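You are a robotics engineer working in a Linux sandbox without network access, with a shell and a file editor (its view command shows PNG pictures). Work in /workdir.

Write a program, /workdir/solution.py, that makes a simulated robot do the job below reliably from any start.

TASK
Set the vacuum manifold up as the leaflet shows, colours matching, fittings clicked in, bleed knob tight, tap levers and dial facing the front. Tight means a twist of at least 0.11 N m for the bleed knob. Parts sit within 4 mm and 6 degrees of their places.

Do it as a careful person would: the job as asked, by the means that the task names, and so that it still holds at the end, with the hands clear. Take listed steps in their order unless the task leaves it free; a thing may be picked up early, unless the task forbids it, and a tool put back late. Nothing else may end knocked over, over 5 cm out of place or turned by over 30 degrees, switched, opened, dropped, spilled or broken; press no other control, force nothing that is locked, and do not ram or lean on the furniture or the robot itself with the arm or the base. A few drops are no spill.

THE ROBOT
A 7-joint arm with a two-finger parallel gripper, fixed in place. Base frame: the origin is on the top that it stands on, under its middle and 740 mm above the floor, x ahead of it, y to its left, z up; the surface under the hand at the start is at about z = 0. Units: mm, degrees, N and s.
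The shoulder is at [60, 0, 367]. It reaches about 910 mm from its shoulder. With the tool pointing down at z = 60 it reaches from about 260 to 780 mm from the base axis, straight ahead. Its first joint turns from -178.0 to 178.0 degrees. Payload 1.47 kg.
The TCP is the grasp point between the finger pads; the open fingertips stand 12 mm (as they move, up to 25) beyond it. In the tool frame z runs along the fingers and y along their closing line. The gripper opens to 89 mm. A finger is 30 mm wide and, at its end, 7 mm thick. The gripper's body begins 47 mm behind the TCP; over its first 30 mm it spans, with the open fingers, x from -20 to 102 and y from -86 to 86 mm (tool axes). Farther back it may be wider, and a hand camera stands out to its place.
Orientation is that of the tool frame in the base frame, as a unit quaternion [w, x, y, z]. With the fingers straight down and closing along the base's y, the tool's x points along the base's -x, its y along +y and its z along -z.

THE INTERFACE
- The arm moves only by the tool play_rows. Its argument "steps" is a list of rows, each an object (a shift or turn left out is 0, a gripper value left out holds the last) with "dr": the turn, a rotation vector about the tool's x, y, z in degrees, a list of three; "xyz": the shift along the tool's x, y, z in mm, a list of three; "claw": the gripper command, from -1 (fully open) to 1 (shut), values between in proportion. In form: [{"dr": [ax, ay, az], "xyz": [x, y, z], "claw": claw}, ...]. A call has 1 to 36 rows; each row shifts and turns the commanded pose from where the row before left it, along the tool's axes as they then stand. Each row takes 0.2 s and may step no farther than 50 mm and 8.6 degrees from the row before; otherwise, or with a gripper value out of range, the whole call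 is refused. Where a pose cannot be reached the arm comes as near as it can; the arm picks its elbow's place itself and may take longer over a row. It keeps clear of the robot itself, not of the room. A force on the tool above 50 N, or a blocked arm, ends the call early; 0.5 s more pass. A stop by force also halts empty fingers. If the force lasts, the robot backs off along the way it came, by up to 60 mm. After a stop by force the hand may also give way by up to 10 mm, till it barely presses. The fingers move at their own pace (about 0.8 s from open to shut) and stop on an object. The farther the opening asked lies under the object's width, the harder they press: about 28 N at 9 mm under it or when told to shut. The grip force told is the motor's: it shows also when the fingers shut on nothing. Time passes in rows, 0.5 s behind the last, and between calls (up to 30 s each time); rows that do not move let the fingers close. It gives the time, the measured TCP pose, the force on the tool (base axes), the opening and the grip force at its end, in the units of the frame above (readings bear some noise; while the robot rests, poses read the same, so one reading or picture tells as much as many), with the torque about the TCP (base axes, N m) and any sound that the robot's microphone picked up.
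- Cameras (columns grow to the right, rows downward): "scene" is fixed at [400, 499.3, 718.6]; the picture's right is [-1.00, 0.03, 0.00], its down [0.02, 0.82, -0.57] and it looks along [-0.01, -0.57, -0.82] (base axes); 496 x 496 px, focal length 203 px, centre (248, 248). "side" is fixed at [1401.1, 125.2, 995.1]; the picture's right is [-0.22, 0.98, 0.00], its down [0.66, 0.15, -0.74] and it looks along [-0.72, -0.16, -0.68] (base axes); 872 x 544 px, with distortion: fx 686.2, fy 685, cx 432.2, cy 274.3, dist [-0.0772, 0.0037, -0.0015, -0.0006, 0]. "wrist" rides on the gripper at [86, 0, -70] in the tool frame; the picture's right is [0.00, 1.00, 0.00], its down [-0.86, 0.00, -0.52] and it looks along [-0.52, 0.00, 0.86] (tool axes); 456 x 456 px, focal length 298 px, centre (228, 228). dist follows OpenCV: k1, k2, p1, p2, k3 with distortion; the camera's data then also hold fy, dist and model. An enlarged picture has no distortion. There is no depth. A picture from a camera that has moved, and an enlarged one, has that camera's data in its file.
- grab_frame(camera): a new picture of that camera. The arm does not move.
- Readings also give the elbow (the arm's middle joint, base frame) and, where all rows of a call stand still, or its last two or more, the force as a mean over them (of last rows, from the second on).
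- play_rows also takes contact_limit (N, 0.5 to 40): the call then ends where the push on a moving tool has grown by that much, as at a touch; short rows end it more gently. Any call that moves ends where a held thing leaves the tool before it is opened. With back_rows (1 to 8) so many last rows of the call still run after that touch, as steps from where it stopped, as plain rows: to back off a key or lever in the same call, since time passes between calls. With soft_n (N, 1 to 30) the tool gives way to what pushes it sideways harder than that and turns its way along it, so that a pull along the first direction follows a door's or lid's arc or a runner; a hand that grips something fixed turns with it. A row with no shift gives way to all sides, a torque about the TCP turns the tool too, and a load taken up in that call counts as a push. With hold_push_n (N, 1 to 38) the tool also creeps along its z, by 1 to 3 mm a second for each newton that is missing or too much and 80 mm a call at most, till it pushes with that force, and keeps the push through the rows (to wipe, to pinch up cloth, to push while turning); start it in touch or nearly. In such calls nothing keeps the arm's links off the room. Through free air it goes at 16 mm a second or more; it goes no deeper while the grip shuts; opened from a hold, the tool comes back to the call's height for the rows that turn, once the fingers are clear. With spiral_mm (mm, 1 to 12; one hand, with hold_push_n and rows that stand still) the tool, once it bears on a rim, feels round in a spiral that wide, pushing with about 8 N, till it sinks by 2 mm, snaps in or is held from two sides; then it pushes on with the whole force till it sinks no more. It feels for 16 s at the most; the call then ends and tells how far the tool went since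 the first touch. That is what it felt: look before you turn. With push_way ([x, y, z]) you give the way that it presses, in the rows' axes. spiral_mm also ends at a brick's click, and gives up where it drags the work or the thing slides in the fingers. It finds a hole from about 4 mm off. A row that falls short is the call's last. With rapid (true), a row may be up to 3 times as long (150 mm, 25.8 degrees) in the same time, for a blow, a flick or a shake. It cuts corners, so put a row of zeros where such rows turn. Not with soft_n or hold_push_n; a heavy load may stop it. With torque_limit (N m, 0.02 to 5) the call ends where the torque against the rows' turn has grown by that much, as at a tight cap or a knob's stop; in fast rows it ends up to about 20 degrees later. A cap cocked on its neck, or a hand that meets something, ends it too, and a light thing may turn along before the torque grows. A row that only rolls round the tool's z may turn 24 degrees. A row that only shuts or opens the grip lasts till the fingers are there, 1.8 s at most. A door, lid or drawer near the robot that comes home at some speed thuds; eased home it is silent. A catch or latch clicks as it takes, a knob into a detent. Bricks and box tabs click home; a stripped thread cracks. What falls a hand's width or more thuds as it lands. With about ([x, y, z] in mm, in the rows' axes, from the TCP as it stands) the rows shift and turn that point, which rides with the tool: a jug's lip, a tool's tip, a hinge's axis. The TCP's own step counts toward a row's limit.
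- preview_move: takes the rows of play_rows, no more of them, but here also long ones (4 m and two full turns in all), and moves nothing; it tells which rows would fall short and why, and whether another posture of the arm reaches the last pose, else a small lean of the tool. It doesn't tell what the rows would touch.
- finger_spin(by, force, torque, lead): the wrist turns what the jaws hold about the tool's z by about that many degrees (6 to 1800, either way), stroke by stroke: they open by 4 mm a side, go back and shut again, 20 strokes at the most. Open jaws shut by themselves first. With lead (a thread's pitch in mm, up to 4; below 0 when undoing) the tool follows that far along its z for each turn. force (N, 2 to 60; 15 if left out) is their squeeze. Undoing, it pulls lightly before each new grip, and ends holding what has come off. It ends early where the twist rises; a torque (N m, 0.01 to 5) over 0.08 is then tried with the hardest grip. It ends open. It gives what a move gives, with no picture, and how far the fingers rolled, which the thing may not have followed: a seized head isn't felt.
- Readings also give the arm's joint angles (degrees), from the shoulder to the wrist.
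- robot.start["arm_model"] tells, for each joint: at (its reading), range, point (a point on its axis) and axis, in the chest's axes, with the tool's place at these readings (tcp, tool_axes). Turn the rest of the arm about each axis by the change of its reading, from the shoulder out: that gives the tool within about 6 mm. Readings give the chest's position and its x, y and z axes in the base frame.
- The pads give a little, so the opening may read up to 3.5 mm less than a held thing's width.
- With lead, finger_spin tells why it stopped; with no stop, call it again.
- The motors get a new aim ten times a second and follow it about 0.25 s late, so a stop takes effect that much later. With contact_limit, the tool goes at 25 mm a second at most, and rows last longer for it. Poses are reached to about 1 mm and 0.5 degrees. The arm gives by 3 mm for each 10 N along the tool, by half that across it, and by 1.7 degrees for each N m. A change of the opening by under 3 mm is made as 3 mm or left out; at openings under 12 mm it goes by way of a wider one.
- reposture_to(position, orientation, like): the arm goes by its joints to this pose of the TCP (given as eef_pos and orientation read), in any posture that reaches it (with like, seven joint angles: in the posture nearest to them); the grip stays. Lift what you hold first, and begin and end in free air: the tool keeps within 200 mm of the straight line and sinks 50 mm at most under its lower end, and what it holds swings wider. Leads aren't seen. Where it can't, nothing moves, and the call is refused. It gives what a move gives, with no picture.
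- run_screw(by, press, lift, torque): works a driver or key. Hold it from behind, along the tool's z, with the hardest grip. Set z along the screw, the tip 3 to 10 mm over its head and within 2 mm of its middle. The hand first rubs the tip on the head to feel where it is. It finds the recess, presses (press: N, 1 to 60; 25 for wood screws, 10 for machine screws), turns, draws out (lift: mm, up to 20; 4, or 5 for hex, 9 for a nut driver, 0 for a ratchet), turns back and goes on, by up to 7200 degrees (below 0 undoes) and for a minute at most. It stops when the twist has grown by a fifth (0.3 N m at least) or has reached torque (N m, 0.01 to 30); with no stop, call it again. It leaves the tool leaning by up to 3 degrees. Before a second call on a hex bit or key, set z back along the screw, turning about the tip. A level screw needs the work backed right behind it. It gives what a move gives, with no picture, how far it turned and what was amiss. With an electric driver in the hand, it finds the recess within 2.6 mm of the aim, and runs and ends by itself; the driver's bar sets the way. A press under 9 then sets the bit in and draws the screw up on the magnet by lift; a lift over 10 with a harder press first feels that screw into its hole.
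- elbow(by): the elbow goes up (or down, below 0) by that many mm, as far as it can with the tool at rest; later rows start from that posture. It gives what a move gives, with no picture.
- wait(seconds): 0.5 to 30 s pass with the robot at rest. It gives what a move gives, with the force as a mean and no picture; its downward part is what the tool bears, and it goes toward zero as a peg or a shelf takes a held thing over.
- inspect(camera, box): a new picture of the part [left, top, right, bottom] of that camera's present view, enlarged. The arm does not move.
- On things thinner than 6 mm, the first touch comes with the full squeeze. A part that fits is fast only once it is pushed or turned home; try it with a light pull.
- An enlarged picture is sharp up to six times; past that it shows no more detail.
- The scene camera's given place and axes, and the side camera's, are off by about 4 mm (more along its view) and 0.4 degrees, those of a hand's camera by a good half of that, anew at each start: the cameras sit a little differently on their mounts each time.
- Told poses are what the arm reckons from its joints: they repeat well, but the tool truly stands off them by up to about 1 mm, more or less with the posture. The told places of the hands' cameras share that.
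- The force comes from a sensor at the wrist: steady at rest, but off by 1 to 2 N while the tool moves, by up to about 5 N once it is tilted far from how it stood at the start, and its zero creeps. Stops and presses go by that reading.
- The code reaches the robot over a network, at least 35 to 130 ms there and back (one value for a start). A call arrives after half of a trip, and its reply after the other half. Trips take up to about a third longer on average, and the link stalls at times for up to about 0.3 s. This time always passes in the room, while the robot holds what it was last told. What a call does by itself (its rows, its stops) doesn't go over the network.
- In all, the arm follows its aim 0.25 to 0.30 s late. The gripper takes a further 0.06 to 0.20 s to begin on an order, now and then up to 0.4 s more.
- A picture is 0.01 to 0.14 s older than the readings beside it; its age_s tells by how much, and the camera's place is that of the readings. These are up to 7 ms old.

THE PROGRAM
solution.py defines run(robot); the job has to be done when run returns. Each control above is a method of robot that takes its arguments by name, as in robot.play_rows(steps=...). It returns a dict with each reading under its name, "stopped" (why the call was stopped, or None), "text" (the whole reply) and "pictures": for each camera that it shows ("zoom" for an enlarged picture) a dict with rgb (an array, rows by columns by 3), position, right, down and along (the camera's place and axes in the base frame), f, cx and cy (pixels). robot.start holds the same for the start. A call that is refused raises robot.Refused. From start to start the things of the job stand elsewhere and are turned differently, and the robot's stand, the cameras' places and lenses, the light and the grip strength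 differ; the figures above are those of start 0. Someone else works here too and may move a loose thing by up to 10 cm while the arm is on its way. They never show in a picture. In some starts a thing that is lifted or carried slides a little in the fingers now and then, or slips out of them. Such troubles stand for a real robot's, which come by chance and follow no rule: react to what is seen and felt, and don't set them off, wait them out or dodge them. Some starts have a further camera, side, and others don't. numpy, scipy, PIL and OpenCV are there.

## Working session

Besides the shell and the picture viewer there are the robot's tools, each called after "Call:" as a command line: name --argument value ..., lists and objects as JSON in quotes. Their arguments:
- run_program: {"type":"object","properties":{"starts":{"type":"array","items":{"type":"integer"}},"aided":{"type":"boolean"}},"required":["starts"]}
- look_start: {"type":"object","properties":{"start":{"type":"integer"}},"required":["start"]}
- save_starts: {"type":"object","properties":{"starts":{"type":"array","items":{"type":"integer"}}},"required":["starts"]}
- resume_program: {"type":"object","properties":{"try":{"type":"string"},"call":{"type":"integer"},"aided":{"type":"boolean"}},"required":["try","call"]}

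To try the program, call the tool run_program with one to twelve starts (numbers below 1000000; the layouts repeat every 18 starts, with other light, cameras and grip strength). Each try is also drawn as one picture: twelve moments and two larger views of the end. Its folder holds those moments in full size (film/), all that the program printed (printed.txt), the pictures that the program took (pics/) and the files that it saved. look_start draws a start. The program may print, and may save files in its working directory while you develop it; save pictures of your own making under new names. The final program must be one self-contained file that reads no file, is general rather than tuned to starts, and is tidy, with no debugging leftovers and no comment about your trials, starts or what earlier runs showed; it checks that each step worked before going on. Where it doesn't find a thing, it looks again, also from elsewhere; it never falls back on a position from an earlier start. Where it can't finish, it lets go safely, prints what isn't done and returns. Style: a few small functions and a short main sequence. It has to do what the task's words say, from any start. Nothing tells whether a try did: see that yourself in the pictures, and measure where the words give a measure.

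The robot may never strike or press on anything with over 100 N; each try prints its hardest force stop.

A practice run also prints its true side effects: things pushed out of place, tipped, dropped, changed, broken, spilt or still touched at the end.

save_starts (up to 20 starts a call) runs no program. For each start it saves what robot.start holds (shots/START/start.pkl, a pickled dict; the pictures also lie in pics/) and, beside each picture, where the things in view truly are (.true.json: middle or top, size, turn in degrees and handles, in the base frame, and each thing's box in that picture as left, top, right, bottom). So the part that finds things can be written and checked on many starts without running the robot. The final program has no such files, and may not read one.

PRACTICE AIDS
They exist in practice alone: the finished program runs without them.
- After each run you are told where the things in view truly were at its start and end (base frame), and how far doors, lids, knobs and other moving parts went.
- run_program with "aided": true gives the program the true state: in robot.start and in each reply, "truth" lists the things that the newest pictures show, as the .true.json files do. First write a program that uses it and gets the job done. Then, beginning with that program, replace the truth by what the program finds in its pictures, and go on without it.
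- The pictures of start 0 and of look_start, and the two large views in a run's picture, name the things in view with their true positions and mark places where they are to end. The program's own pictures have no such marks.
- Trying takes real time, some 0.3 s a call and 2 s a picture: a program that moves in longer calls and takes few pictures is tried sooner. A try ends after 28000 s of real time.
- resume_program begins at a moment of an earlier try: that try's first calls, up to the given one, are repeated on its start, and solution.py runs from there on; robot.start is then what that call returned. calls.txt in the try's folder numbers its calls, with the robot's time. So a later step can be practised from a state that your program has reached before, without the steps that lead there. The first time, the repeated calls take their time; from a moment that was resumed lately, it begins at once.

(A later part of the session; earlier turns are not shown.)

```bash
cd /workdir; cat src/a_geometry.py src/b_models.py src/d_arm.py src/e_room.py
```

```text
"""Sets the vacuum manifold up as its leaflet shows.

Everything is found with the wrist camera, by fitting simple models of the parts to the edges in its pictures.
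Lengths are in mm, angles in degrees, poses are 4 x 4 matrices in the base frame.
"""
import itertools
import re
from contextlib import suppress
from dataclasses import dataclass
from functools import cache

import cv2
import numpy as np
from scipy.ndimage import gaussian_filter1d
from scipy.spatial import cKDTree
from scipy.spatial.transform import Rotation

X, Y, Z = np.eye(3)


class Setback(Exception):
    """A step did not work; looking again and retrying may cure it."""


# ---------------------------------------------------------------- geometry

def unit(v):
    return np.asarray(v, float) / (np.linalg.norm(v, axis=-1, keepdims=True) + 1e-12)


def frame(axes=np.eye(3), origin=(0, 0, 0)):
    pose = np.eye(4)
    pose[:3, :3], pose[:3, 3] = axes, origin
    return pose


def shift(*xyz):
    return frame(origin=np.ravel(xyz))


def turn(axis, angle):
    return frame(Rotation.from_rotvec(unit(axis) * angle, degrees=True).as_matrix())


def twist(xyz_and_turn):
    return frame(Rotation.from_rotvec(xyz_and_turn[3:], degrees=True).as_matrix(), xyz_and_turn[:3])


def untwist(pose):
    return np.r_[pose[:3, 3], Rotation.from_matrix(pose[:3, :3]).as_rotvec(degrees=True)]


def inv(pose):
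    return frame(pose[:3, :3].T, -pose[:3, :3].T @ pose[:3, 3])


def apply(pose, points):
    return np.asarray(points, float) @ pose[:3, :3].T + pose[:3, 3]


def about(point, motion):
    return shift(point) @ motion @ shift(-np.asarray(point, float))


def raised(pose, by):
    return shift(0, 0, by) @ pose


def heading(v):
    return np.degrees(np.arctan2(v[1], v[0]))


def wrap(angle):
    return (angle + 180) % 360 - 180


def angle_between(a, b):
    return np.degrees(np.arccos(np.clip(unit(a) @ unit(b), -1, 1)))


def swing(a, b):
    """The least turn that takes direction a to direction b."""
    return turn(np.cross(a, b), angle_between(a, b))

# ---------------------------------------------------------------- the things

@dataclass
class Solid:
    """A convex piece of a thing between two like rings of points. Higher layers are drawn over lower ones.

    The paint "own" is the part's colour, "shiny" shows nothing but edges, "any" and "clear" just hide what is
    behind them, and "glass" is only in the way.
    """
    paint: str
    rings: np.ndarray
    layer: int = 0

    def moved(self, pose):
        return Solid(self.paint, apply(pose, self.rings), self.layer)

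    def surface(self, spacing):
        low, high = self.rings
        for ring in (0, 1):
            closed = np.r_[self.rings[ring], self.rings[ring, :1]]
            steps = np.ceil(np.linalg.norm(np.diff(closed, axis=0), axis=1) / spacing).astype(int) if not ring else steps
            at = np.concatenate([i + np.arange(n) / n for i, n in enumerate(steps)])
            dense = np.stack([np.interp(at, np.arange(len(closed)), column) for column in closed.T], 1)
            low, high = (low, dense) if ring else (dense, high)
        sheets = [(low, high), (low, low.mean(0)), (high, high.mean(0))]
        return np.concatenate([np.linspace(a, b, int(np.linalg.norm(a - b, axis=1).min() / spacing) + 2).reshape(-1, 3)
                               for a, b in sheets])


def drum(paint, z0, z1, diameter, top_diameter=None, at=(0, 0), layer=0):
    angles = np.linspace(0, 2 * np.pi, 40, endpoint=False)
    return Solid(paint, np.array([np.c_[at[0] + d / 2 * np.cos(angles), at[1] + d / 2 * np.sin(angles), np.full(40, z)]
                                  for z, d in ((z0, diameter), (z1, top_diameter or diameter))]), layer)


def block(paint, xs, ys, zs, layer=0):
    corners = [(xs[0], ys[0]), (xs[1], ys[0]), (xs[1], ys[1]), (xs[0], ys[1])]
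    return Solid(paint, np.array([[(x, y, z) for x, y in corners] for z in zs], float), layer)


def facing_front(z):
    return shift(0, 0, z) @ turn(X, 90)


# Each thing has its origin under its foot, z up and its front toward -y.
COLOURS = ("red", "yellow", "green", "blue")
PORT_X = dict(zip(COLOURS, (-80, -36, 36, 80)))
BAR_X = {"nipple": -66, "gauge": 0, "knob": 66}
BAR_Y, BAR_TOP, TANK_FLOOR, TANK_RIM, RACK_TOP = -65, 34, 17, 98, 18
SHAPES = {
    "manifold": [block("blue", (-130, 130), (-86, 38), (0, 8)),
                 block("any", (-85, 85), (BAR_Y - 14, BAR_Y + 14), (8, BAR_TOP), 1),
                 block("white", (-85, 85), (BAR_Y - 14, BAR_Y + 14), (BAR_TOP, BAR_TOP), 2),
                 *[drum("hole", BAR_TOP, BAR_TOP, 8.4, at=(x, BAR_Y), layer=3) for x in BAR_X.values()],
                 *[block("any", (-120, 120), ys, (8, TANK_RIM), 4) for ys in ((-29, -24), (24, 29))],
                 *[block("any", xs, (-29, 29), (8, TANK_RIM), 4) for xs in ((-120, -115), (115, 120))]],
    "leaflet": [block("sheet", (-220, 220), (0, 310), (0, 0)).moved(turn(X, 60))],
    "stand": [block("any", (-130, 139), (-130, 215), (68, 100)), block("any", (-100, 100), (-100, 185), (0, 68)),
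              drum("any", 100, 300, 130, at=(60, 0)), drum("any", 100, 1000, 70, at=(-100, 170))],
    "keep-out": [block("any", (-137, 146), (-137, 222), (85, 107)), drum("any", 115, 300, 170, at=(60, 0))],
    "fingers": [block("black", (-14.05, 15.15), (side * 44.4, side * 52.15), (-10, 11)) for side in (1, -1)],
    "carrier": [block("any", (-111.5, 111.5), (-20.5, 20.5), (0, 8)),
                block("any", (-109, 109), (-18.5, 18.5), (8, 32)),
                block("white", (-109, 109), (-18.5, 18.5), (32, 32), 1),
                *[drum("hole", 32, 32, 19.2, at=(x, 0), layer=2) for x in PORT_X.values()],
                drum("any", 32, 76, 16, layer=3)],
    "lid": [block("any", (-120, 120), (-29, 29), (21.5, 33)),
            block("white", (-120, 120), (-29, 29), (33, 33), 1),
            *[drum(colour, 33, 33, 31.6, at=(x, 0), layer=2) for colour, x in PORT_X.items()],
            *[drum("any", 33, 43, 14, 12, at=(x, 0), layer=3) for x in PORT_X.values()]],
    "vial": [drum("glass", 0, 60, 18.2), drum("own", 21.6, 54.3, 18.3), drum("clear", 54.3, 60, 18.3)],
    "knob": [drum("yellow", 0, 7, 7.6), drum("yellow", 7, 14, 14), drum("dark", 14, 27.5, 26.7),
             drum("black", 27.5, 27.5, 4.2)],
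    "nipple": [drum("yellow", 0.3, 12, 8.8), drum("yellow", 12.3, 27.7, 16), drum("yellow", 28, 46, 8.8)],
    "gauge": [drum("yellow", 0.3, 11, 8), block("yellow", (-7.5, 7.5), (-7.5, 7.5), (11, 20)),
              *[drum(paint, z0, z1, d).moved(facing_front(40))
                for paint, z0, z1, d in (("metal", -11, -11, 38), ("shiny", -10, 10, 40), ("white", 11, 11, 35.5))]],
    "tap": [drum("white", 0, 8, 4.5), drum("own", 8, 34.6, 12.5, 11.8),
            drum("black", 6.3, 11, 5.6).moved(facing_front(16)), block("black", (-7.2, 7.2), (-15.6, -11), (13.6, 18.7))],
    "cartridge": [drum("white", 0, 8, 4.5), drum("white", 8, 12, 11, 17.3), drum("white", 12, 26.2, 17.3),
                  drum("own", 26.2, 64.3, 17.4), drum("white", 64.3, 70, 17.3), drum("white", 70, 72, 22),
                  drum("shiny", 72, 72, 14.2)],
}
ROUND, LARGE = ("vial", "knob", "nipple", "cartridge"), ("carrier", "lid")


def cloud_of(solids, spacing=2.5):
    points = np.concatenate([solid.surface(spacing) for solid in solids if solid.paint != "hole"])
    return points[np.unique(np.round(points / (0.7 * spacing)), axis=0, return_index=True)[1]]


CLOUDS = {kind: cloud_of(solids, 5 if kind in ("leaflet", "stand", "keep-out") else 2.5) for kind, solids in SHAPES.items()}


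def lying(height, spin=0, lean=90):
    """A pose on the bench with the foot toward +x and the foot's middle at this height."""
    return shift(0, 0, height) @ turn(Y, -lean) @ turn(Z, spin)


def standing(*heights):
    return [shift(0, 0, z) for z in heights]


# How a thing is found: the paint of a telltale patch, the patch's middle, its area, and how the thing may rest.
SIGNS = {
    "manifold": ("white", (0, BAR_Y, BAR_TOP), (2500, 8000), standing(0)),
    "lid": ("red", (PORT_X["red"], 0, 33), (350, 900), standing(0)),
    "carrier": ("white", (0, 0, 30), (3500, 14000), standing(0)),
    "vial": ("own", (0, 0, 32), (50, 1100), standing(0) + [lying(9.3)]),
    "knob": ("spot", (0, 0, 21), (200, 1900), standing(0, RACK_TOP - 7) + [lying(3.1, lean=54)]),
    "nipple": ("yellow", (0, 0, 22), (170, 750), [lying(8)]),
    "gauge": ("yellow", (0, 0, 12), (70, 450), [lying(11, -90)]),
    "tap": ("own", (0, 0, 23), (60, 520), standing(RACK_TOP - 8) + [lying(6.3, spin) for spin in (-8, 90, 188)]),
    "cartridge": ("own", (0, 0, 45), (350, 1000), [lying(8.8), lying(20.2, lean=100)]),
}


@dataclass(eq=False)
class Thing:
    kind: str
    colour: str = ""
    pose: np.ndarray = None
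    done: bool = False
    square: bool = True
    detours: int = 0

    def __str__(self):
        return f"{self.colour} {self.kind}".strip()

    def paint(self, name):
        return self.colour if name == "own" else name

    def at(self, pose):
        return Thing(self.kind, self.colour, pose)

    def cloud(self):
        return apply(self.pose, CLOUDS[self.kind])

    def middle(self):
        return apply(self.pose, (CLOUDS[self.kind].min(0) + CLOUDS[self.kind].max(0)) / 2)


# ---------------------------------------------------------------- the hand's shape

CAMERA = frame(np.array([[0, 1, 0], [-.8553, 0, -.5181], [-.5181, 0, .8553]]).T, (86, 0, -70))
FULLY_OPEN = 88


def fingertip(opening):
    """How far the fingertips stand beyond the TCP."""
    return np.interp(opening, (0, 22, 45, 67, 89), (24, 24.3, 23, 19, 12))


@cache
def hand_boxes(opening):
    """The hand's +y half as boxes (x, y, z ranges) in the tool frame, the pad first."""
    y, tip = opening / 2, fingertip(opening)
    elbow = np.interp(opening, (0, 45, 89), (52, 72, 87))
    return np.array([[(-15, 15), (y, y + 7), (tip - 38, tip)],
                     [(-7, 7), (y + 7, y + 14), (tip - 40, tip - 8)],
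                     [(-12, 12), (y + 2, y + 19), (tip - 52, tip - 39)],
                     [(-12, 12), (y + 2, y + 33), (tip - 70, tip - 49)],
                     [(-6, 6), (y + 20, elbow), (tip - 100, tip - 56)],
                     [(-27, 31), (-52, 52), (-85, -47)],
                     [(-39, 39), (-52, 52), (-170, -85)],
                     [(-56, 80), (-17, 17), (-132, -80)],
                     [(76, 110), (-15, 15), (-100, -64)],
                     [(-55, 55), (-58, 58), (-300, -150)]], float)

# ---------------------------------------------------------------- the arm

class Arm:
    """The robot's controls in terms of poses, its latest readings, and its kinematics."""

    def __init__(self, robot):
        self.robot = robot
        model = robot.start["arm_model"]
        chest = frame(np.transpose(robot.start["chest axes"]), robot.start["chest position"])
        self.limits, self.rest = np.array(model["range"]), np.array(model["at"])
        self.points, self.axes = apply(chest, model["point"]), unit(model["axis"]) @ chest[:3, :3].T
        self.rest_tool = chest @ frame(np.transpose(model["tool_axes"]), model["tcp"])
        self.shoulder = self.points[1]
        self.heard, self.bias = set(), np.zeros(3)
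        self.note(robot.start)

    def note(self, reply):
        self.pose = frame(Rotation.from_quat(np.roll(reply["orientation"], -1)).as_matrix(), reply["eef_pos"] + self.bias)
        self.joints, self.width = np.array(reply["joint angles"]), reply["grip_width"]
        self.force, self.moment = np.array(reply["contact_force"]), np.array(reply["moment"])
        self.stopped, self.text = reply["stopped"], reply["text"]
        self.heard.update(re.findall(r"\w+", " ".join(re.findall(r"heard: (.*)", self.text))))

    def align(self, tool):
        """Brings the readings into line with the tool's place as the camera's data give it."""
        self.bias += (tool - self.pose)[:3, 3]
        self.pose = frame(self.pose[:3, :3], tool[:3, 3])

    def clicked(self):
        return bool(self.heard & {"snap", "click"})

    def call(self, control, **arguments):
        try:
            self.note(getattr(self.robot, control)(**arguments))
        except self.robot.Refused as refusal:
            raise Setback(f"{control} was refused: {refusal}") from None

    def reckon(self, joints):
        """The tool's pose, and a point on each joint's axis and its direction, at these joint angles."""
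        turns = Rotation.from_rotvec(self.axes * (joints - self.rest)[:, None], degrees=True).as_matrix()
        motion, points, axes = np.eye(4), [], []
        for point, axis, turned in zip(self.points, self.axes, turns):
            points.append(apply(motion, point))
            axes.append(motion[:3, :3] @ axis)
            motion = motion @ frame(turned, point - turned @ point)
        return motion @ self.rest_tool, np.array(points), np.array(axes)

    def posture(self, pose, near=None):
        """Joint angles, elbow up, that reach the pose with some travel to spare; None if there are none."""
        out = apply(pose, (0, 0, -245)) - self.shoulder
        if np.linalg.norm(out) > 730:
            return None
        if near is None:
            level = swing(pose[:3, 2], -Z) @ pose
            near = (heading(out), 20, 0, 90, 0, 70, wrap(heading(out) - heading(level[:3, 0])))
        joints = np.array(near, float)
        for _ in range(40):
            tool, points, axes = self.reckon(joints)
            miss = np.r_[pose[:3, 3] - tool[:3, 3], 4 * untwist(pose @ inv(tool))[3:]]
            slopes = np.c_[np.radians(np.cross(axes, tool[:3, 3] - points)), 4 * axes].T
            pull = -joints * (0, 0, 0.5, 0, 0.1, 0, 0)
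            step = pull + slopes.T @ np.linalg.solve(slopes @ slopes.T + 1e-3 * np.eye(6), miss - slopes @ pull)
            joints += step / max(1, np.abs(step).max() / 20)
            if np.abs(step).max() < 0.3 and np.abs(miss).max() < 0.5:
                spare = (10, 10, 10, 2, 10, 10, 10)
                within = (joints > self.limits[:, 0] + spare) & (joints < self.limits[:, 1] - spare)
                return joints if within.all() and joints[3] > 20 else None
        return None

    def rows(self, goal, pace):
        change = untwist(inv(self.pose) @ goal)
        count = int(max(np.linalg.norm(change[:3]) / pace, np.linalg.norm(change[3:]) / 8)) + 1
        return [{"xyz": (change[:3] @ twist(change * i / count)[:3, :3] / count).tolist(),
                 "dr": (change[3:] / count).tolist()} for i in range(count)]

    def play(self, rows, **options):
        """Plays any number of rows. Tells whether they ran without a stop."""
        for first in range(0, len(rows), 36):
            self.call("play_rows", steps=rows[first:first + 36], **options)
            if self.stopped:
                return False
        return True

    def slide(self, goal, pace=30, **options):
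        """Goes straight to a pose, by so many mm a row. Tells whether it got there."""
        return self.play(self.rows(goal, pace), **options) and np.linalg.norm((self.pose - goal)[:3, 3]) < 12

    def move(self, goal, pace=30, **options):
        if not self.slide(goal, pace, **options):
            raise Setback(f"the hand was held up ({self.stopped or 'out of reach'})")

    def sweep(self, joints):
        """Goes evenly in all joints to a posture."""
        for between in np.linspace(self.joints, joints, int(np.abs(joints - self.joints).max() / 50) + 2)[1:]:
            pose = self.reckon(between)[0]
            self.call("reposture_to", position=pose[:3, 3].tolist(), like=between.tolist(),
                      orientation=np.roll(Rotation.from_matrix(pose[:3, :3]).as_quat(), 1).tolist())
            if self.stopped:
                raise Setback(f"the arm was held up ({self.stopped})")

    def open_to(self, width):
        self.call("play_rows", steps=[{"claw": float(np.clip((44.6 - width) / 45, -1, 1))}])

    def press(self, force, rows=5, **options):
        """Presses straight down with a force, giving way sideways."""
        self.call("play_rows", steps=[{}] * rows, hold_push_n=force, push_way=(-self.pose[2, :3]).tolist(), **options)

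# ---------------------------------------------------------------- keeping clear

CORNERS = np.array(list(itertools.product((0, 1), repeat=3)))


def hand_floor(pose, opening):
    """The height of the hand's lowest point."""
    corners = hand_boxes(opening)[:, np.arange(3), CORNERS].reshape(-1, 3)
    return pose[2, 3] + (corners[:, [0, 2]] @ pose[2, [0, 2]] - np.abs(corners[:, 1] * pose[2, 1])).min()


def hand_gap(pose, opening, points, most=6):
    """The least distance between the hand and the points, up to most; below 0 where they are inside it."""
    local = np.float32(pose[:3, :3].T) @ (points.T - np.float32(pose[:3, 3:]))
    local[1] = np.abs(local[1])
    for boxes in np.split(hand_boxes(opening), (2, 5, 7, 9)):
        low, high = np.float32(boxes[:, :, :1].min(0) - most), np.float32(boxes[:, :, 1:].max(0) + most)
        near = local[:, ((local > low) & (local < high)).all(0)]
        if near.size:
            beyond = np.maximum(boxes[:, :, :1] - near, near - boxes[:, :, 1:])
            most = min(most, (np.linalg.norm(np.maximum(beyond, 0), axis=1) + np.minimum(beyond.max(1), 0)).min())
        if most < 0:
            break
    return most


def overlap(thing, other):
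    """Whether one of two things has its middle within the other's bounds."""
    for a, b in ((thing, other), (other, thing)):
        middle = apply(inv(b.pose), a.middle())
        if ((middle > CLOUDS[b.kind].min(0) - 2) & (middle < CLOUDS[b.kind].max(0) + 2)).all():
            return True
    return False


class Clutter:
    """A map of whatever else stands on the bench: low where it is grey like the racks, else up to a vial's height."""

    LEVELS = {RACK_TOP: (4, 11, RACK_TOP), 35: (28, 35), 55: (45, 60)}

    def __init__(self, origin):
        self.cells = apply(origin, np.stack(np.meshgrid(np.arange(-440, 560, 2), np.arange(-380, 280, 2), 0), -1)[:, :, 0])
        self.taken = {level: np.zeros(self.cells.shape[:2], bool) for level in self.LEVELS}

    def update(self, views, known):
        masks = [cv2.dilate(silhouettes(known, view), disc(6 * view.f / view.eye[2])) for view in views]
        for level, taken in self.taken.items():
            seen, strange, free = np.zeros((3, *taken.shape), bool)
            for view, mask in zip(views, masks):
                pixels = view.project(self.cells + level * Z)
                shown = view.shows(self.cells.reshape(-1, 3) + level * Z).reshape(taken.shape)
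                lower = view.paints["bench"] + (level > RACK_TOP) * (view.paints["metal"] + view.paints["black"])
                clear = lookup(lower, pixels) > 0.5
                seen |= shown
                free |= shown & clear
                strange |= shown & (lookup(mask, pixels) == 0)
            taken[seen] = cv2.morphologyEx(np.uint8(strange & ~free), cv2.MORPH_OPEN, np.ones((3, 3)))[seen]

    def points(self):
        return [self.cells[taken] + z * Z for level, taken in self.taken.items() for z in self.LEVELS[level]]


class Room:
    """The obstacles around the hand, as points."""

    def __init__(self, arm, things, clutter=(), tried=()):
        self.arm, self.tried = arm, tried
        self.points = np.concatenate([thing.cloud() for thing in things] + list(clutter))
        self.barred = np.r_[self.points, CLOUDS["keep-out"]]
        self.tree = cKDTree(self.points)
        self.nearby, self.costs = {}, {}

    def around(self, pose):
        cell = tuple(np.round(apply(pose, (0, 0, -120)) / 40))
        if cell not in self.nearby:
            near = np.linalg.norm(self.barred - 40 * np.array(cell), axis=1) < 240
            self.nearby[cell] = np.asfortranarray(self.barred[near], np.float32)
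        return self.nearby[cell]

    def gap(self, pose, opening, most=6):
        return hand_gap(pose, opening, self.around(pose), most)

    def distance(self, points, most):
        return min(self.tree.query(points, distance_upper_bound=most)[0].min(), most)

    def arm_fits(self, joints):
        _, points, _ = self.arm.reckon(joints)
        links = np.r_[np.linspace(points[1], points[3], 5)[2:], np.linspace(points[3], points[4], 7), points[6:]]
        return self.distance(links, 80) >= 80 and links[:, 2].min() > 80

    def posture(self, pose, near=None):
        joints = self.arm.posture(pose, near)
        return joints if joints is not None and self.arm_fits(joints) else None

    def passes(self, joints, opening, load):
        """Whether the arm, with the load's points in its hand, is well clear of everything on the bench."""
        pose = self.arm.reckon(joints)[0]
        carried = apply(pose, load)
        return (min(hand_floor(pose, opening), carried[:, 2].min()) > 84 and self.gap(pose, opening, 12) >= 12
                and self.distance(carried, 12) >= 12 and self.arm_fits(joints))

    def way_out(self, opening, load):
        """The nearest pose, level with the hand, from which its load can be lifted past the robot's plate."""
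        plate = SHAPES["keep-out"][0].rings[0, :, :2]
        for distance, angle in itertools.product(range(0, 130, 10), range(0, 360, 30)):
            way = [shift(k * turn(Z, angle)[:3, 0]) @ self.arm.pose for k in range(0, distance + 1, 5)]
            footprint = apply(way[-1], load)[:, :2]
            if not ((footprint > plate.min(0)) & (footprint < plate.max(0))).all(1).any():
                poses = way[1:] + [raised(way[-1], height) for height in range(10, 100, 10)]
                if not distance or all(self.gap(pose, opening) > 0.5 and self.distance(apply(pose, load), 3) >= 3
                                       and self.posture(pose, self.arm.joints) is not None for pose in poses):
                    return way[-1]
        raise Setback("there is no way out from under the robot's plate")

    def route(self, goal, opening, load):
        """The lowest way up, across and down to a pose: the pose to rise to, and the posture to go down from."""
        last = self.arm.posture(goal)
        for height in (100, 130, 160, 200, 250, 300, 360, 420) if last is not None else ():
            up, over = (raised(pose, max(0, height - pose[2, 3])) for pose in (self.arm.pose, goal))
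            first, last_over = self.arm.posture(up, self.arm.joints), self.arm.posture(over, last)
            if last_over is not None and (first is not None or height <= self.arm.pose[2, 3]):
                first = self.arm.joints if first is None or height <= self.arm.pose[2, 3] else first
                way = np.linspace(first, last_over, int(np.abs(last_over - first).max() / 3) + 2)
                if all(self.passes(joints, opening, load) for joints in way):
                    return up, last_over
        raise Setback("there is no clear way to go")
```

```bash
cd /workdir; cat src/f_station.py src/g_plan.py; cat dev/hooks.py dev/full.py dev/state.sh dev/build.sh
```

```text
# ---------------------------------------------------------------- the station as seen

FRAME = 456
SURE = 0.5


class Station:
    """The arm, its camera, what is known of the things, and the part that the hand holds."""

    def __init__(self, robot):
        self.arm = Arm(robot)
        self.lens, self.tint = CAMERA.copy(), None
        self.focal = robot.start["pictures"]["wrist"]["f"]
        self.manifold, self.leaflet = Thing("manifold"), Thing("leaflet")
        self.parts = [Thing("carrier"), *(Thing("vial", c) for c in COLOURS), Thing("lid"), Thing("knob"),
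                      Thing("nipple"), Thing("gauge"), *(Thing(k, c) for k in ("tap", "cartridge") for c in COLOURS)]
        self.things = [Thing("stand", pose=np.eye(4)), self.manifold, self.leaflet, *self.parts]
        self.held = self.grasp = self.taken_from = self.clutter = None
        self.tried = []

    def part(self, kind, colour=""):
        return next(part for part in self.parts if part.kind == kind and part.colour in ("", colour))

    def known(self, *without):
        return [thing for thing in self.things if thing.pose is not None and thing not in (*without, self.held)]

    def room(self, *without):
        return Room(self.arm, self.known(*without))

    def cluttered_room(self, *without):
        return Room(self.arm, self.known(*without), self.clutter.points(), self.tried)

    def check_hold(self):
        """Makes sure that the held part is still between the fingers, and notes where that is."""
        if abs(self.arm.width - self.grasp.width + 1) > 3.5:
            part, self.held = self.held, None
            part.pose = shift(self.arm.pose[:3, 3] * (1, 1, 0) - part.middle() * (1, 1, 0) - part.cloud()[:, 2].min() * Z) @ part.pose
            raise Setback(f"the fingers are {self.arm.width} mm apart and do not hold the {part}")
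        self.held.pose = self.arm.pose @ inv(self.grasp.tool)

    def load(self, sways=(0,)):
        """The held part's points in the tool frame, with these turns on the pads."""
        points = apply(inv(self.grasp.tool), CLOUDS[self.held.kind][::5]) if self.held else np.zeros((1, 3))
        return np.concatenate([apply(about((0, 0, 13), turn(Y, angle)), points) for angle in sways])

    def travel(self, goal):
        """Takes the hand to a pose, over everything and then straight down."""
        up, over = self.room().route(goal, self.arm.width, self.load((0, 12, -12)))
        if up[2, 3] > self.arm.pose[2, 3] + 1:
            self.arm.move(up)
        self.arm.sweep(over)
        if self.arm.pose[2, 3] > goal[2, 3] + 3:
            self.arm.move(goal)

    def photograph(self, *boxes):
        """One view from an enlarged picture of a box, or from those of the four quarters of the frame."""
        self.arm.call("wait", seconds=0.5)
        shots = [self.arm.robot.inspect(camera="wrist", box=[int(b) for b in box])["pictures"]["zoom"] for box in boxes]
        if self.tint is None:
            self.tint = bench_tint(shots[0]["rgb"])
        tint = np.array((-0.12, -0.15)) if self.tint is None else self.tint
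        tiles = [levelled(shot["rgb"], tint) for shot in shots]
        rgb = tiles[0] if len(tiles) == 1 else np.vstack([np.hstack(tiles[:2]), np.hstack(tiles[2:])])
        shot = shots[0]
        tool = frame(np.transpose([shot["right"], shot["down"], shot["along"]]), shot["position"]) @ inv(CAMERA)
        self.arm.align(tool)
        return View(rgb, shot["f"], (shot["cx"], shot["cy"]), tool, self.lens, self.arm.width, tint)

    def wide_view(self):
        half = FRAME // 2
        return self.photograph(*[(x, y, x + half, y + half) for y in (0, half) for x in (0, half)])

    def close_view(self, points, margin=10):
        """A view enlarged so that it just shows these points and so many mm around them."""
        local = apply(inv(self.arm.pose @ self.lens), np.reshape(points, (-1, 3)))
        pixels = np.clip(FRAME / 2 + self.focal * local[:, :2] / np.maximum(local[:, 2:], 20), 0, FRAME)
        size = int(np.clip(np.ptp(pixels, axis=0).max() + 2 * margin * self.focal / local[:, 2].mean(), 76, FRAME))
        corner = np.clip((pixels.min(0) + pixels.max(0) - size) / 2, 0, FRAME - size).astype(int)
        return self.photograph((*corner, *(corner + size)))

    def aim_camera(self, point, distance, slant=0, toward=0, yaws=range(0, 360, 30)):
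        """Points the camera at a point, from above or slanted toward a heading, by the shortest move."""
        room, options = self.room(), []
        for yaw in yaws:
            camera = (shift(point) @ turn(turn(Z, toward)[:3, 1], slant) @ turn(Z, yaw) @ turn(X, 180)
                      @ shift(0, 0, -distance) @ turn(X, -8))
            pose = camera @ inv(self.lens)
            joints = room.posture(pose)
            if joints is not None and room.passes(joints, self.arm.width, self.load()):
                options.append((np.abs(joints - self.arm.joints) @ (1, 1, 1, 1, 1, 1, 0.4) + abs(joints[4]), pose))
        for _, pose in sorted(options, key=lambda option: option[0]):
            with suppress(Setback):
                self.travel(pose)
                return True
        return False

    def find_manifold(self):
        self.arm.open_to(FULLY_OPEN)
        start = heading(self.arm.pose[:3, 3] - self.arm.shoulder)
        for offset, radius in itertools.product((0, 45, -45, 90, -90), (480, 600)):
            spot = self.arm.shoulder * (1, 1, 0) + radius * turn(Z, start + offset)[:3, 0]
            if self.aim_camera(spot, 600, yaws=[start + offset - 90]):
                for score, found in sightings(self.manifold, [self.wide_view()], []):
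                    if score > SURE:
                        self.manifold.pose = found.pose
                        self.leaflet.pose = found.pose @ shift(0, 135, 0)
                        return
        raise Setback("the manifold is nowhere to be seen")

    def calibrate(self):
        """Fits the camera's place on the hand to the fingers, and its aim to the manifold as seen from several sides."""
        view = self.wide_view()
        view.fingers[:] = 0
        fit(Thing("fingers", pose=view.tool), [view], (0.01,) * 6, reaches=(6, 4, 2, 1, 0.6, 0.6),
            lens=self.lens, lens_leeway=(2, 2, 4, 0.01, 0.01, 0.3))
        bar = apply(self.manifold.pose, (0, BAR_Y, BAR_TOP))
        front = heading(-self.manifold.pose[:3, 1])
        out = heading(bar - self.arm.shoulder) - 90
        views = []
        for yaw, distance, slant in ((0, 420, 0), (-130, 230, 10), (-60, 330, 15), (50, 230, 10), (130, 330, 15)):
            if self.aim_camera(bar, distance, slant, front, [out + yaw]):
                views.append(self.close_view(apply(self.manifold.pose, [(-130, -86, 0), (130, -86, 0)]), 25))
        lens = self.lens.copy()
        found = fit(self.manifold, views, reaches=(8, 5, 3, 2, 1.5, 1, 1), lens=lens,
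                    lens_leeway=(0.02, 0.02, 0.05, 0.1, 0.1, 0.03))
        if len(views) < 3 or likeness_in(found, views) < SURE:
            raise Setback("the manifold is not where it seemed to be")
        self.manifold.pose, self.lens = found.pose, lens

    def belongs(self, thing):
        """Whether a thing lies at this station; the bench goes on to others with parts of their own."""
        x, y, _ = apply(inv(self.manifold.pose), thing.middle())
        return (-460 if thing.kind in LARGE else -340) < x < 580 and -420 < y < 340

    def identify(self, parts, views):
        """Looks for these parts in the pictures, giving each patch to the likeliest; returns those found."""
        placed = []
        for group in ([p for p in parts if p.kind in (*LARGE, "cartridge")], parts):
            others = [thing for thing in self.known() if thing not in parts or thing in placed]
            rivals = [thing for thing in others if thing in self.parts and thing.kind not in LARGE]
            for score, found, part in ranked((*sighting, part) for part in group if part not in placed
                                             for sighting in sightings(part, views, others, self.belongs)):
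                if score > SURE and part not in placed and not any(overlap(found, other) for other in placed + rivals):
                    part.pose = found.pose
                    placed.append(part)
                    note_score(part, score)
        return placed

    def survey(self, distance=430, spots=((-250, -40), (-30, -170), (190, -170), (370, -40), (200, 60), (-20, 60))):
        """Looks the station over from above."""
        return [self.wide_view() for x, y in spots if self.aim_camera(apply(self.manifold.pose, (x, y, 0)), distance)]

    def look_over(self, point, radius, headings=(0, 180, 270, 90, 315, 225, 45, 135), slant=17):
        """Two slanted views of a spot, from sides where nothing stands in the way."""
        room, views, used = self.room(), [], []
        for toward in np.add(headings, heading(self.manifold.pose[:3, 0])):
            sight = point + np.outer(np.arange(80, 200, 5), turn(turn(Z, toward)[:3, 1], slant)[:3, 2])
            if (len(views) < 2 and all(abs(wrap(toward - other)) > 80 for other in used)
                    and room.distance(sight, 12) >= 12 and self.aim_camera(point, 160 + radius, slant, toward)):
                views.append(self.close_view(point, radius))
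                used.append(toward)
        if not views and self.aim_camera(point, 200 + radius):
            views.append(self.close_view(point, radius))
        return views

    def examine(self, part):
        """Finds just how a loose part lies, near where it is thought to be; returns the views of it, if it is there."""
        for _ in range(3 if part.pose is not None else 0):
            before = part.middle()
            views = self.look_over(before, 160 if part.kind in LARGE else 105)
            if not self.identify([part], views):
                break
            if np.linalg.norm(part.middle() - before) < 25:
                self.clutter.update(views, self.known())
                return views
        return []

    def search(self, part):
        """Looks for a part all over the station, starting where it was last; returns the views of it."""
        spots = list(apply(self.manifold.pose, [(x, y, 0) for x in range(-280, 500, 180) for y in (-200, 50)]))
        if part.pose is not None:
            last = part.middle()
            spots = [last] + sorted(spots, key=lambda spot: np.linalg.norm(spot - last))
        for spot in spots:
            part.pose = None
            if self.aim_camera(spot, 420 if part.kind in LARGE else 340) and self.identify([part], [self.wide_view()]):
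                if views := self.examine(part):
                    return views
        part.pose = None
        raise Setback(f"the {part} is nowhere to be seen")

    def take_stock(self):
        """Finds the manifold, the leaflet, the parts and whatever else is in the way."""
        self.find_manifold()
        self.calibrate()
        views = self.survey()
        self.leaflet.pose = fit(self.leaflet, views, (40, 30, 0.05, 0.02, 0.02, 5),
                                reaches=(70, 50, 30, 20, 10, 5, 2)).pose
        self.identify(self.parts, views)
        self.clutter = Clutter(self.manifold.pose)
        self.clutter.update(views, self.known())
        note_stock(self, views)
        return True

# ---------------------------------------------------------------- choosing grasps

# Where a part may be held: a cost, the spot between the pads, the width there, and the closing line (None: any).
HOLDS = {
    "carrier": [(0, (0, 0, 64), 16, None)],
    "lid": [*((abs(x) / 25, (x, 0, 28.5), 58, Y) for x in (0, 25, -25, 45, -45, 60, -60)),
            *((6, (x, 0, 40), 13.5, X) for x in (36, -36))],
    "vial": [(0, (0, 0, 52), 18.6, None), (0.5, (0, 0, 36), 18.6, None), (2, (0, 0, 30), 61, Z)],
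    "knob": [(0, (0, 0, 23), 27.6, None)],
    "nipple": [(0, (0, 0, 22), 16, None), (0, (0, 0, 39.5), 9, None), (0.5, (0, 0, 42), 9, None), (2, (0, 0, 23), 47, Z)],
    "gauge": [(0, (0, 0, 42), 40, X), *((1, (0, 0, 40), 40, turn(Y, angle)[:3, 0]) for angle in (30, -30)),
              (2, (0, 0, 30), 61, Z)],
    "tap": [(-1, (0, -4.7, 16), 22, Y), (0, (0, -4.7, 20), 22, Y), (2, (0, 0, 29), 12.6, None), (2, (0, -8, 17), 14.6, X),
            (2, (0, 0, 17.3), 35.5, Z), (2.5, (0, 0, 32), 12.6, None), (4, (0, -18.3, 16), 14.6, X)],
    "cartridge": [(0, (0, 0, 50), 17.4, None), (0, (0, 0, 38), 17.4, None), (2, (0, 0, 36.5), 74, Z)],
}
TILTS = (0, 8, 15, 30, 38, 45, 52, 60)
# How a part may be put down on the bench.
ASIDE = {"carrier": standing(0), "lid": standing(0), "vial": standing(0), "knob": [lying(3.1, lean=54)],
         "nipple": [lying(8)], "gauge": [lying(11, -90)], "cartridge": [lying(8.8)],
         "tap": [lying(6.3, spin) for spin in (0, 90, 180)]}
RISES = (0, 8, 18, 35, 60)
# How far each finger may stand off a part that it goes past, with a cost.
TAKING, LEAVING = ((0, 7), (0.5, 4), (1.5, 2.5)), ((0, 5), (0.3, 3))
NO_WAY = (np.inf, None, None)


@dataclass
class Grasp:
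    """The tool's pose on a part, the width held, the openings to take and to leave it with, and the pose before any slip."""
    tool: np.ndarray
    width: float
    wide: float = 0
    leave: float = 0
    first: np.ndarray = None


def slant(pose):
    return angle_between(pose[:3, 2], -Z)


def closing_lines(line, up):
    """The directions in which the fingers may close for a hold, on a thing that rests with this side up."""
    if line is None and abs(up[2]) > 0.98:
        lines = [turn(Z, angle)[:3, 0] for angle in range(0, 180, 15)]
    elif line is None:
        lines = [apply(turn(Z, lean), unit(np.cross(Z, up))) for lean in (0, 10, -10, 18, -18)]
    else:
        lines = [apply(turn(up, skew), line) for skew in ((0, 8, -8) if line is Z else (0,)) if abs(line @ up) < 0.3]
    return lines + [-y for y in lines]


def grasps(thing):
    """The ways to hold a thing as it rests now, with a cost for holding it by the pads' edge or with a slanted hand."""
    up = thing.pose[2, :3]
    for cost, spot, width, line in HOLDS[thing.kind]:
        for y, tilt in itertools.product(closing_lines(line, up), {*TILTS, *(-tilt for tilt in TILTS)}):
            z = turn(y, tilt)[:3, :3] @ unit(y * (y @ up) - up)
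            asides = (0, 6, 10, 12) if abs(tilt) > 20 else (0,) if up[2] > 0.98 else (0, 4, -4, 10, -10)
            for aside in np.copysign(1, tilt) * np.array(asides):
                tips = frame(np.c_[np.cross(y, z), y, z], spot) @ shift(aside, 0, -fingertip(width))
                deepest = (min(hand_floor(thing.pose @ tips, width + more) for more in (0, 6)) - 1.3) / -(z @ up)
                for depth in {min(11, deepest), min(6, deepest)}:
                    tool = tips @ shift(0, 0, depth)
                    if depth > 2.5 and hand_gap(tool, width, CLOUDS[thing.kind], 1) > -0.5:
                        yield (cost + (tilt / 45) ** 2 + 3 * abs(y @ up) + (11 - depth) / 6 + abs(aside) / 20,
                               Grasp(tool, width))


def clearance(room, thing, grasp, spares):
    """The cost of going down onto a thing or up from it, and the opening that goes past everything best."""
    pose, options = thing.pose @ grasp.tool, [NO_WAY[:2]]
    shut = room.gap(pose, grasp.width) * (hand_floor(pose, grasp.width) > 0.8)
    for cost, spare in spares:
        opening = min(grasp.width + 2 * spare, FULLY_OPEN)
        gap = shut * (hand_floor(pose, opening) > 0.8)
        for rise in RISES:
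            if gap > 0.5:
                gap = min(gap, room.gap(raised(pose, rise), opening))
                gap *= hand_gap(inv(thing.pose) @ raised(pose, rise), opening, CLOUDS[thing.kind], 1) > 0.5
        if gap > 0.5:
            options.append((cost + 3 / gap - 0.5, opening))
        if gap == shut:
            break
    return min(options)


def access(room, thing, grasp, spares):
    """The cost of having the hand on a thing, for want of room or of reach, and the opening to come or go with."""
    pose = thing.pose @ grasp.tool
    key = spares, grasp.width, np.int32(np.round(pose * (20, 20, 20, 1))).tobytes()
    if key not in room.costs:
        cost, opening = clearance(room, thing, grasp, spares)
        joints = room.posture(pose) if opening else None
        if joints is None or room.posture(raised(pose, 90), joints) is None:
            room.costs[key] = NO_WAY[:2]
        else:
            failures = sum(np.abs(untwist(inv(pose) @ failed)).max() < 20 for failed in room.tried)
            room.costs[key] = cost + 2 * failures + (joints[4] / 120) ** 2 + (joints[6] / 400) ** 2, opening
    return room.costs[key]


def slant_costs(places, grasp):
    """The places' own costs, plus one for the slant at which the hand would stand there."""
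    tools = np.array([pose for _, pose in places]) @ grasp.tool
    slants = np.degrees(np.arccos(np.clip(-tools[:, 2, 2], -1, 1)))
    possible = (slants < 64) & (np.abs(tools[:, 2, 1]) < 0.35)
    return np.where(possible, [cost for cost, _ in places] + (slants / 45) ** 2, np.inf)


def best_place(room, thing, grasp, places, most=12):
    """The cheapest of the places (cost, pose) to leave a held thing at: its cost, the opening there, and its pose."""
    costs, best = slant_costs(places, grasp), NO_WAY
    for k in np.argsort(costs):
        if costs[k] + 0.25 < min(most, best[0]):
            cost, opening = access(room, thing.at(places[k][1]), grasp, LEAVING)
            if costs[k] + cost < min(most, best[0]):
                best = costs[k] + cost, opening, places[k][1]
    return best


def plan_transfer(room, thing, places, most=12):
    """The cheapest way to take a thing to one of the places: its cost, the grasp and the place."""
    best = NO_WAY
    for least, cost, grasp in sorted(((cost + slant_costs(places, grasp).min(), cost, grasp)
                                      for cost, grasp in grasps(thing)), key=lambda option: option[0]):
        if least + 0.25 < min(most, best[0]):
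            taking, wide = access(room, thing, grasp, TAKING)
            leaving, leave, place = best_place(room, thing, grasp, places, min(most, best[0]) - cost - taking)
            if leave:
                best = cost + taking + leaving, Grasp(grasp.tool, grasp.width, wide, leave), place
    return best


def free_spots(room, manifold, size):
    """Places on the bench, apart from each other, with the most room around them and in the easiest reach."""
    spots = apply(manifold.pose, [(x, y, 0) for x in range(-300, 440, 15) for y in range(-280, 110, 15)])
    space = cKDTree(room.points[room.points[:, 2] < 120, :2]).query(spots[:, :2])[0] - size
    merit = np.minimum(space, 70) - np.abs(np.linalg.norm(spots[:, :2] - room.arm.shoulder[:2], axis=1) - 470) / 5
    merit[space < 0] = -np.inf
    while np.isfinite(merit.max()):
        spot = spots[merit.argmax()]
        merit[np.linalg.norm(spots - spot, axis=1) < 70] = -np.inf
        yield spot


def squared(thing):
    """The thing as the fingers will set it when they shut: a tap on its side rolls till its lever is upright or level."""
    up = thing.pose[2, :3]
    if thing.kind != "tap" or abs(up[2]) > 0.9:
        return thing
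    return thing.at(thing.pose @ turn(Z, (heading(up) + 45) % 90 - 45))


def stops(room, manifold, thing, places):
    """The poses on the bench from which a thing could be taken to one of the places, each with the cost of that."""
    spots = list(itertools.islice(free_spots(room, manifold, 30), 4))
    for rest in ASIDE[thing.kind]:
        onward = sorted(((cost + best_place(room, thing, grasp, places)[0], grasp)
                         for cost, grasp in grasps(thing.at(rest)) if cost < 4 - 3.8 * rest[2, 2]),
                        key=lambda option: option[0])
        for spot, yaw in itertools.product(spots, range(0, 360, 30)):
            moved, least = thing.at(turn(Z, yaw) @ rest), 12
            moved.pose = shift((spot - moved.middle()) * (1, 1, 0)) @ moved.pose
            for cost, grasp in onward if room.distance(moved.cloud(), 12) >= 12 else ():
                if cost + 0.5 < least:
                    least = min(least, cost + access(room, moved, grasp, TAKING)[0])
            if least < 12:
                yield least, moved.pose


def plan_detour(room, manifold, thing, places, most):
    """The cheapest way to put a thing down somewhere from where it can then be taken to one of the places."""
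    options = list(stops(room, manifold, thing, places))
    return plan_transfer(room, thing, options, most) if options else NO_WAY
import pickle, time
np.set_printoptions(precision=2, suppress=True, linewidth=200)
def overlay(view,things,k=1):
    im=cv2.resize(np.clip(view.rgb,0,255).astype(np.uint8),None,fx=k,fy=k,interpolation=cv2.INTER_CUBIC)
    for t in things:
        if t is None or t.pose is None: continue
        for paint,o,_ in draw(t,view):
            if paint!='any': cv2.polylines(im,[np.int32(np.clip((o+.5)*k-.5,-9000,9000)*16)],True,(255,0,255),1,cv2.LINE_AA,4)
    return im
N=[0]
def show(name,view,things):
    N[0]+=1; cv2.imwrite(f'v{N[0]:03d}_{name}.jpg'.replace(' ','_'),overlay(view,things)[...,::-1])
def pack(v): return (np.clip(v.rgb,0,255).astype(np.uint8),v.f,v.centre+.5,v.tool,v.opening)
class Proxy:
    def __init__(s,r,n=0): s._r=r; s.n=n; s.start=r.start; s.Refused=r.Refused
    def __getattr__(s,k):
        f=getattr(s._r,k)
        def g(**a): s.n+=1; return f(**a)
        return g
def save(st,name):
    d=dict(taken_from=st.taken_from,bias=st.arm.bias,square=[t.square for t in st.things],poses=[t.pose for t in st.things],done=[t.done for t in st.things],lens=st.lens,tint=st.tint,n=st.arm.robot.n,model=st.arm.robot.start['arm_model'],f=st.focal,
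           clutter=None if st.clutter is None else {k:np.packbits(v) for k,v in st.clutter.taken.items()},origin=getattr(st,'origin',None),
           held=None if st.held is None else st.things.index(st.held),grasp=None if st.grasp is None else vars(st.grasp))
    open(f'state_{st.arm.robot.n:04d}_{name}.pkl'.replace(' ','_'),'wb').write(pickle.dumps(d))
def begin(robot):
    if 'STATE' not in globals(): return Station(Proxy(robot))
    import base64,gzip; d=pickle.loads(gzip.decompress(base64.b64decode(STATE))); p=Proxy(robot,d['n']); p.start=dict(robot.start,arm_model=d['model'],pictures={'wrist':{'f':d['f']}})
    st=Station(p); st.lens,st.tint=d['lens'],d['tint']
    for t,a,b in zip(st.things,d['poses'],d['done']): t.pose,t.done=a,b
    if d['held'] is not None: st.held,st.grasp=st.things[d['held']],Grasp(**d['grasp'])
    st.clutter=Clutter(st.manifold.pose); st.taken_from=d.get('taken_from'); st.arm.bias=d.get('bias',np.zeros(3)); st.arm.note(robot.start)
    for t,q in zip(st.things,d.get('square',[])): t.square=q
    for k,v in (d.get('clutter') or {}).items(): t=st.clutter.taken[k]; t[:]=np.unpackbits(v)[:t.size].reshape(t.shape)
    return st
def extra(text):
    return ' | '.join(l for l in text.split('\n') if l.split(':')[0] not in('eef_pos','orientation','contact_force','moment','grip_width','grasp_force','joint angles','elbow','chest position','chest axes','joints allow a turn about the tool\'s z of'))
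def showpts(name,view,pts,things=()):
    im=overlay(view,things)
    for P in pts:
        for u,v in view.project(P).round().astype(int):
            if 0<=u<im.shape[1] and 0<=v<im.shape[0]: im[v,u]=(255,255,0) if P[0,2]<20 else (255,0,0)
    N[0]+=1; cv2.imwrite(f'v{N[0]:03d}_{name}.jpg'.replace(' ','_'),im[...,::-1])


def left(st,place): return (inv(st.manifold.pose)[:3,:3]@(st.arm.pose@inv(st.grasp.tool)-place)[:3,3])
def brief(t):
    t=extra(t)
    for a,b in (("the force on the tool changed by as much as was asked; the commanded pose now lies on the row's line, as far along as the tool got",'touch'),('; the commanded pose is now the measured one',''),('it sank and bears again, or is held from two sides','sank'),('the tool went since the first touch','went'),('stopped in row','row')): t=t.replace(a,b)
    return ' | '.join(x for x in t.split(' | ') if not x.startswith(('t:','mean force')))
def note(st,place,tag): print('   ',tag,'' if place is None else left(st,place).round(1),'F',st.arm.force,'w',st.arm.width,brief(st.arm.text)[:200])
SCORES={}
def note_score(part,score): SCORES[str(part)]=score
def note_plan(st,part,g,place,direct): print(f'{part} #{st.arm.robot.n}','direct' if direct else 'DETOUR','slants %.0f %.0f'%(slant(part.pose@g.tool),slant(place@g.tool)),'w',g.width,g.wide,'lik %.2f'%SCORES.get(str(part),0),'at',apply(inv(st.manifold.pose),part.middle()).round())
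def note_grasp(st,view,part,found):
    T=view.tool; print('    held %.2f'%edge_support(part,view,.25),'' if found is part else 'SLID %s %.2f'%(np.r_[T[:3,:3].T@(found.pose-part.pose)[:3,3],untwist(inv(T)@found.pose@inv(part.pose)@T)[4]][[0,2,3]].round(1),edge_support(found,view,.25)))
    show(f'{part} held',view,[found]); keep('held',st,part,[view])
def note_seen(st,part,found,views):
    print('    seen',untwist(inv(seat(st,part))@found.pose).round(1),'lik %.2f'%likeness_in(found,views),len(views))
    for v in views: show(f'{part} seen',v,[found])
    keep('seen',st,found,views)
def keep(tag,st,part,views):
    pickle.dump(dict(kind=part.kind,colour=part.colour,pose=part.pose,lens=st.lens,tint=st.tint,views=[pack(v) for v in views],poses=[t.pose for t in st.things]),open(f'k{st.arm.robot.n:04d}_{tag}_{part}.pkl'.replace(' ','_'),'wb'))
def note_host(st,base,found,views):
    print('  host',base,untwist(inv(base.pose)@found.pose)[[0,1,5]].round(1),'lik %.2f'%likeness_in(found,views),len(views)); keep('host',st,base,views)
def note_hover(st,found,view):
    print('    hover lik %.2f shown %.2f'%(likeness_in(found,[view]),view.shows(found.cloud()).mean())); show(f'{found} hover',view,[found]); keep('hover',st,found,[view])
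def note_press(force,dz): print('      press',force,round(dz,1))
def note_state(st,name): save(st,name)
def note_stock(st,views):
    keep('stock',st,st.manifold,views); print('stock missing',[str(p) for p in st.parts if p.pose is None],'lens',untwist(inv(CAMERA)@st.lens))
def run(robot):
    import traceback
    st=begin(robot); t0=time.time(); out=[]; setbacks=[]
    global back_off
    plain=back_off
    def back_off(s): setbacks.append(s.arm.robot.n); print('  (setback at #%d)'%s.arm.robot.n); plain(s)
    try:
        if st.manifold.pose is None: persist(st,Station.take_stock,tries=3)
        for part in st.parts:
            if not part.done and (host(st,part) is st.manifold or host(st,part).done) and str(part) not in globals().get('SKIP',()):
                save(st,str(part))
                if not persist(st,advance,part,tries=10): print('FAILED',part); out.append(str(part)); part.done=False
                if str(part)==globals().get('STOP') or len(out)>1: break
    except Exception: traceback.print_exc(file=__import__('sys').stdout); out.append('CRASH')
    plain(st); print('\n'*40+f'calls {st.arm.robot.n} real {time.time()-t0:.0f} cpu {time.process_time():.0f} setbacks {len(setbacks)} failed',out)
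#!/bin/bash
# state.sh file.pkl -> /tmp/state.py
echo "STATE='$(gzip -c $1 | base64 -w0)'" > /tmp/state.py; echo $1
#!/bin/bash
# usage: build.sh [extra dev files...]
cd /workdir; python3 - "$@" <<'P'
import sys,glob
fs=sorted(glob.glob('src/*.py'))+sys.argv[1:]
open('solution.py','w').write('\n\n\n'.join(open(f).read().strip('\n') for f in fs)+'\n')
P
python3 -c "import ast;ast.parse(open('/workdir/solution.py').read())" && wc -l solution.py
```

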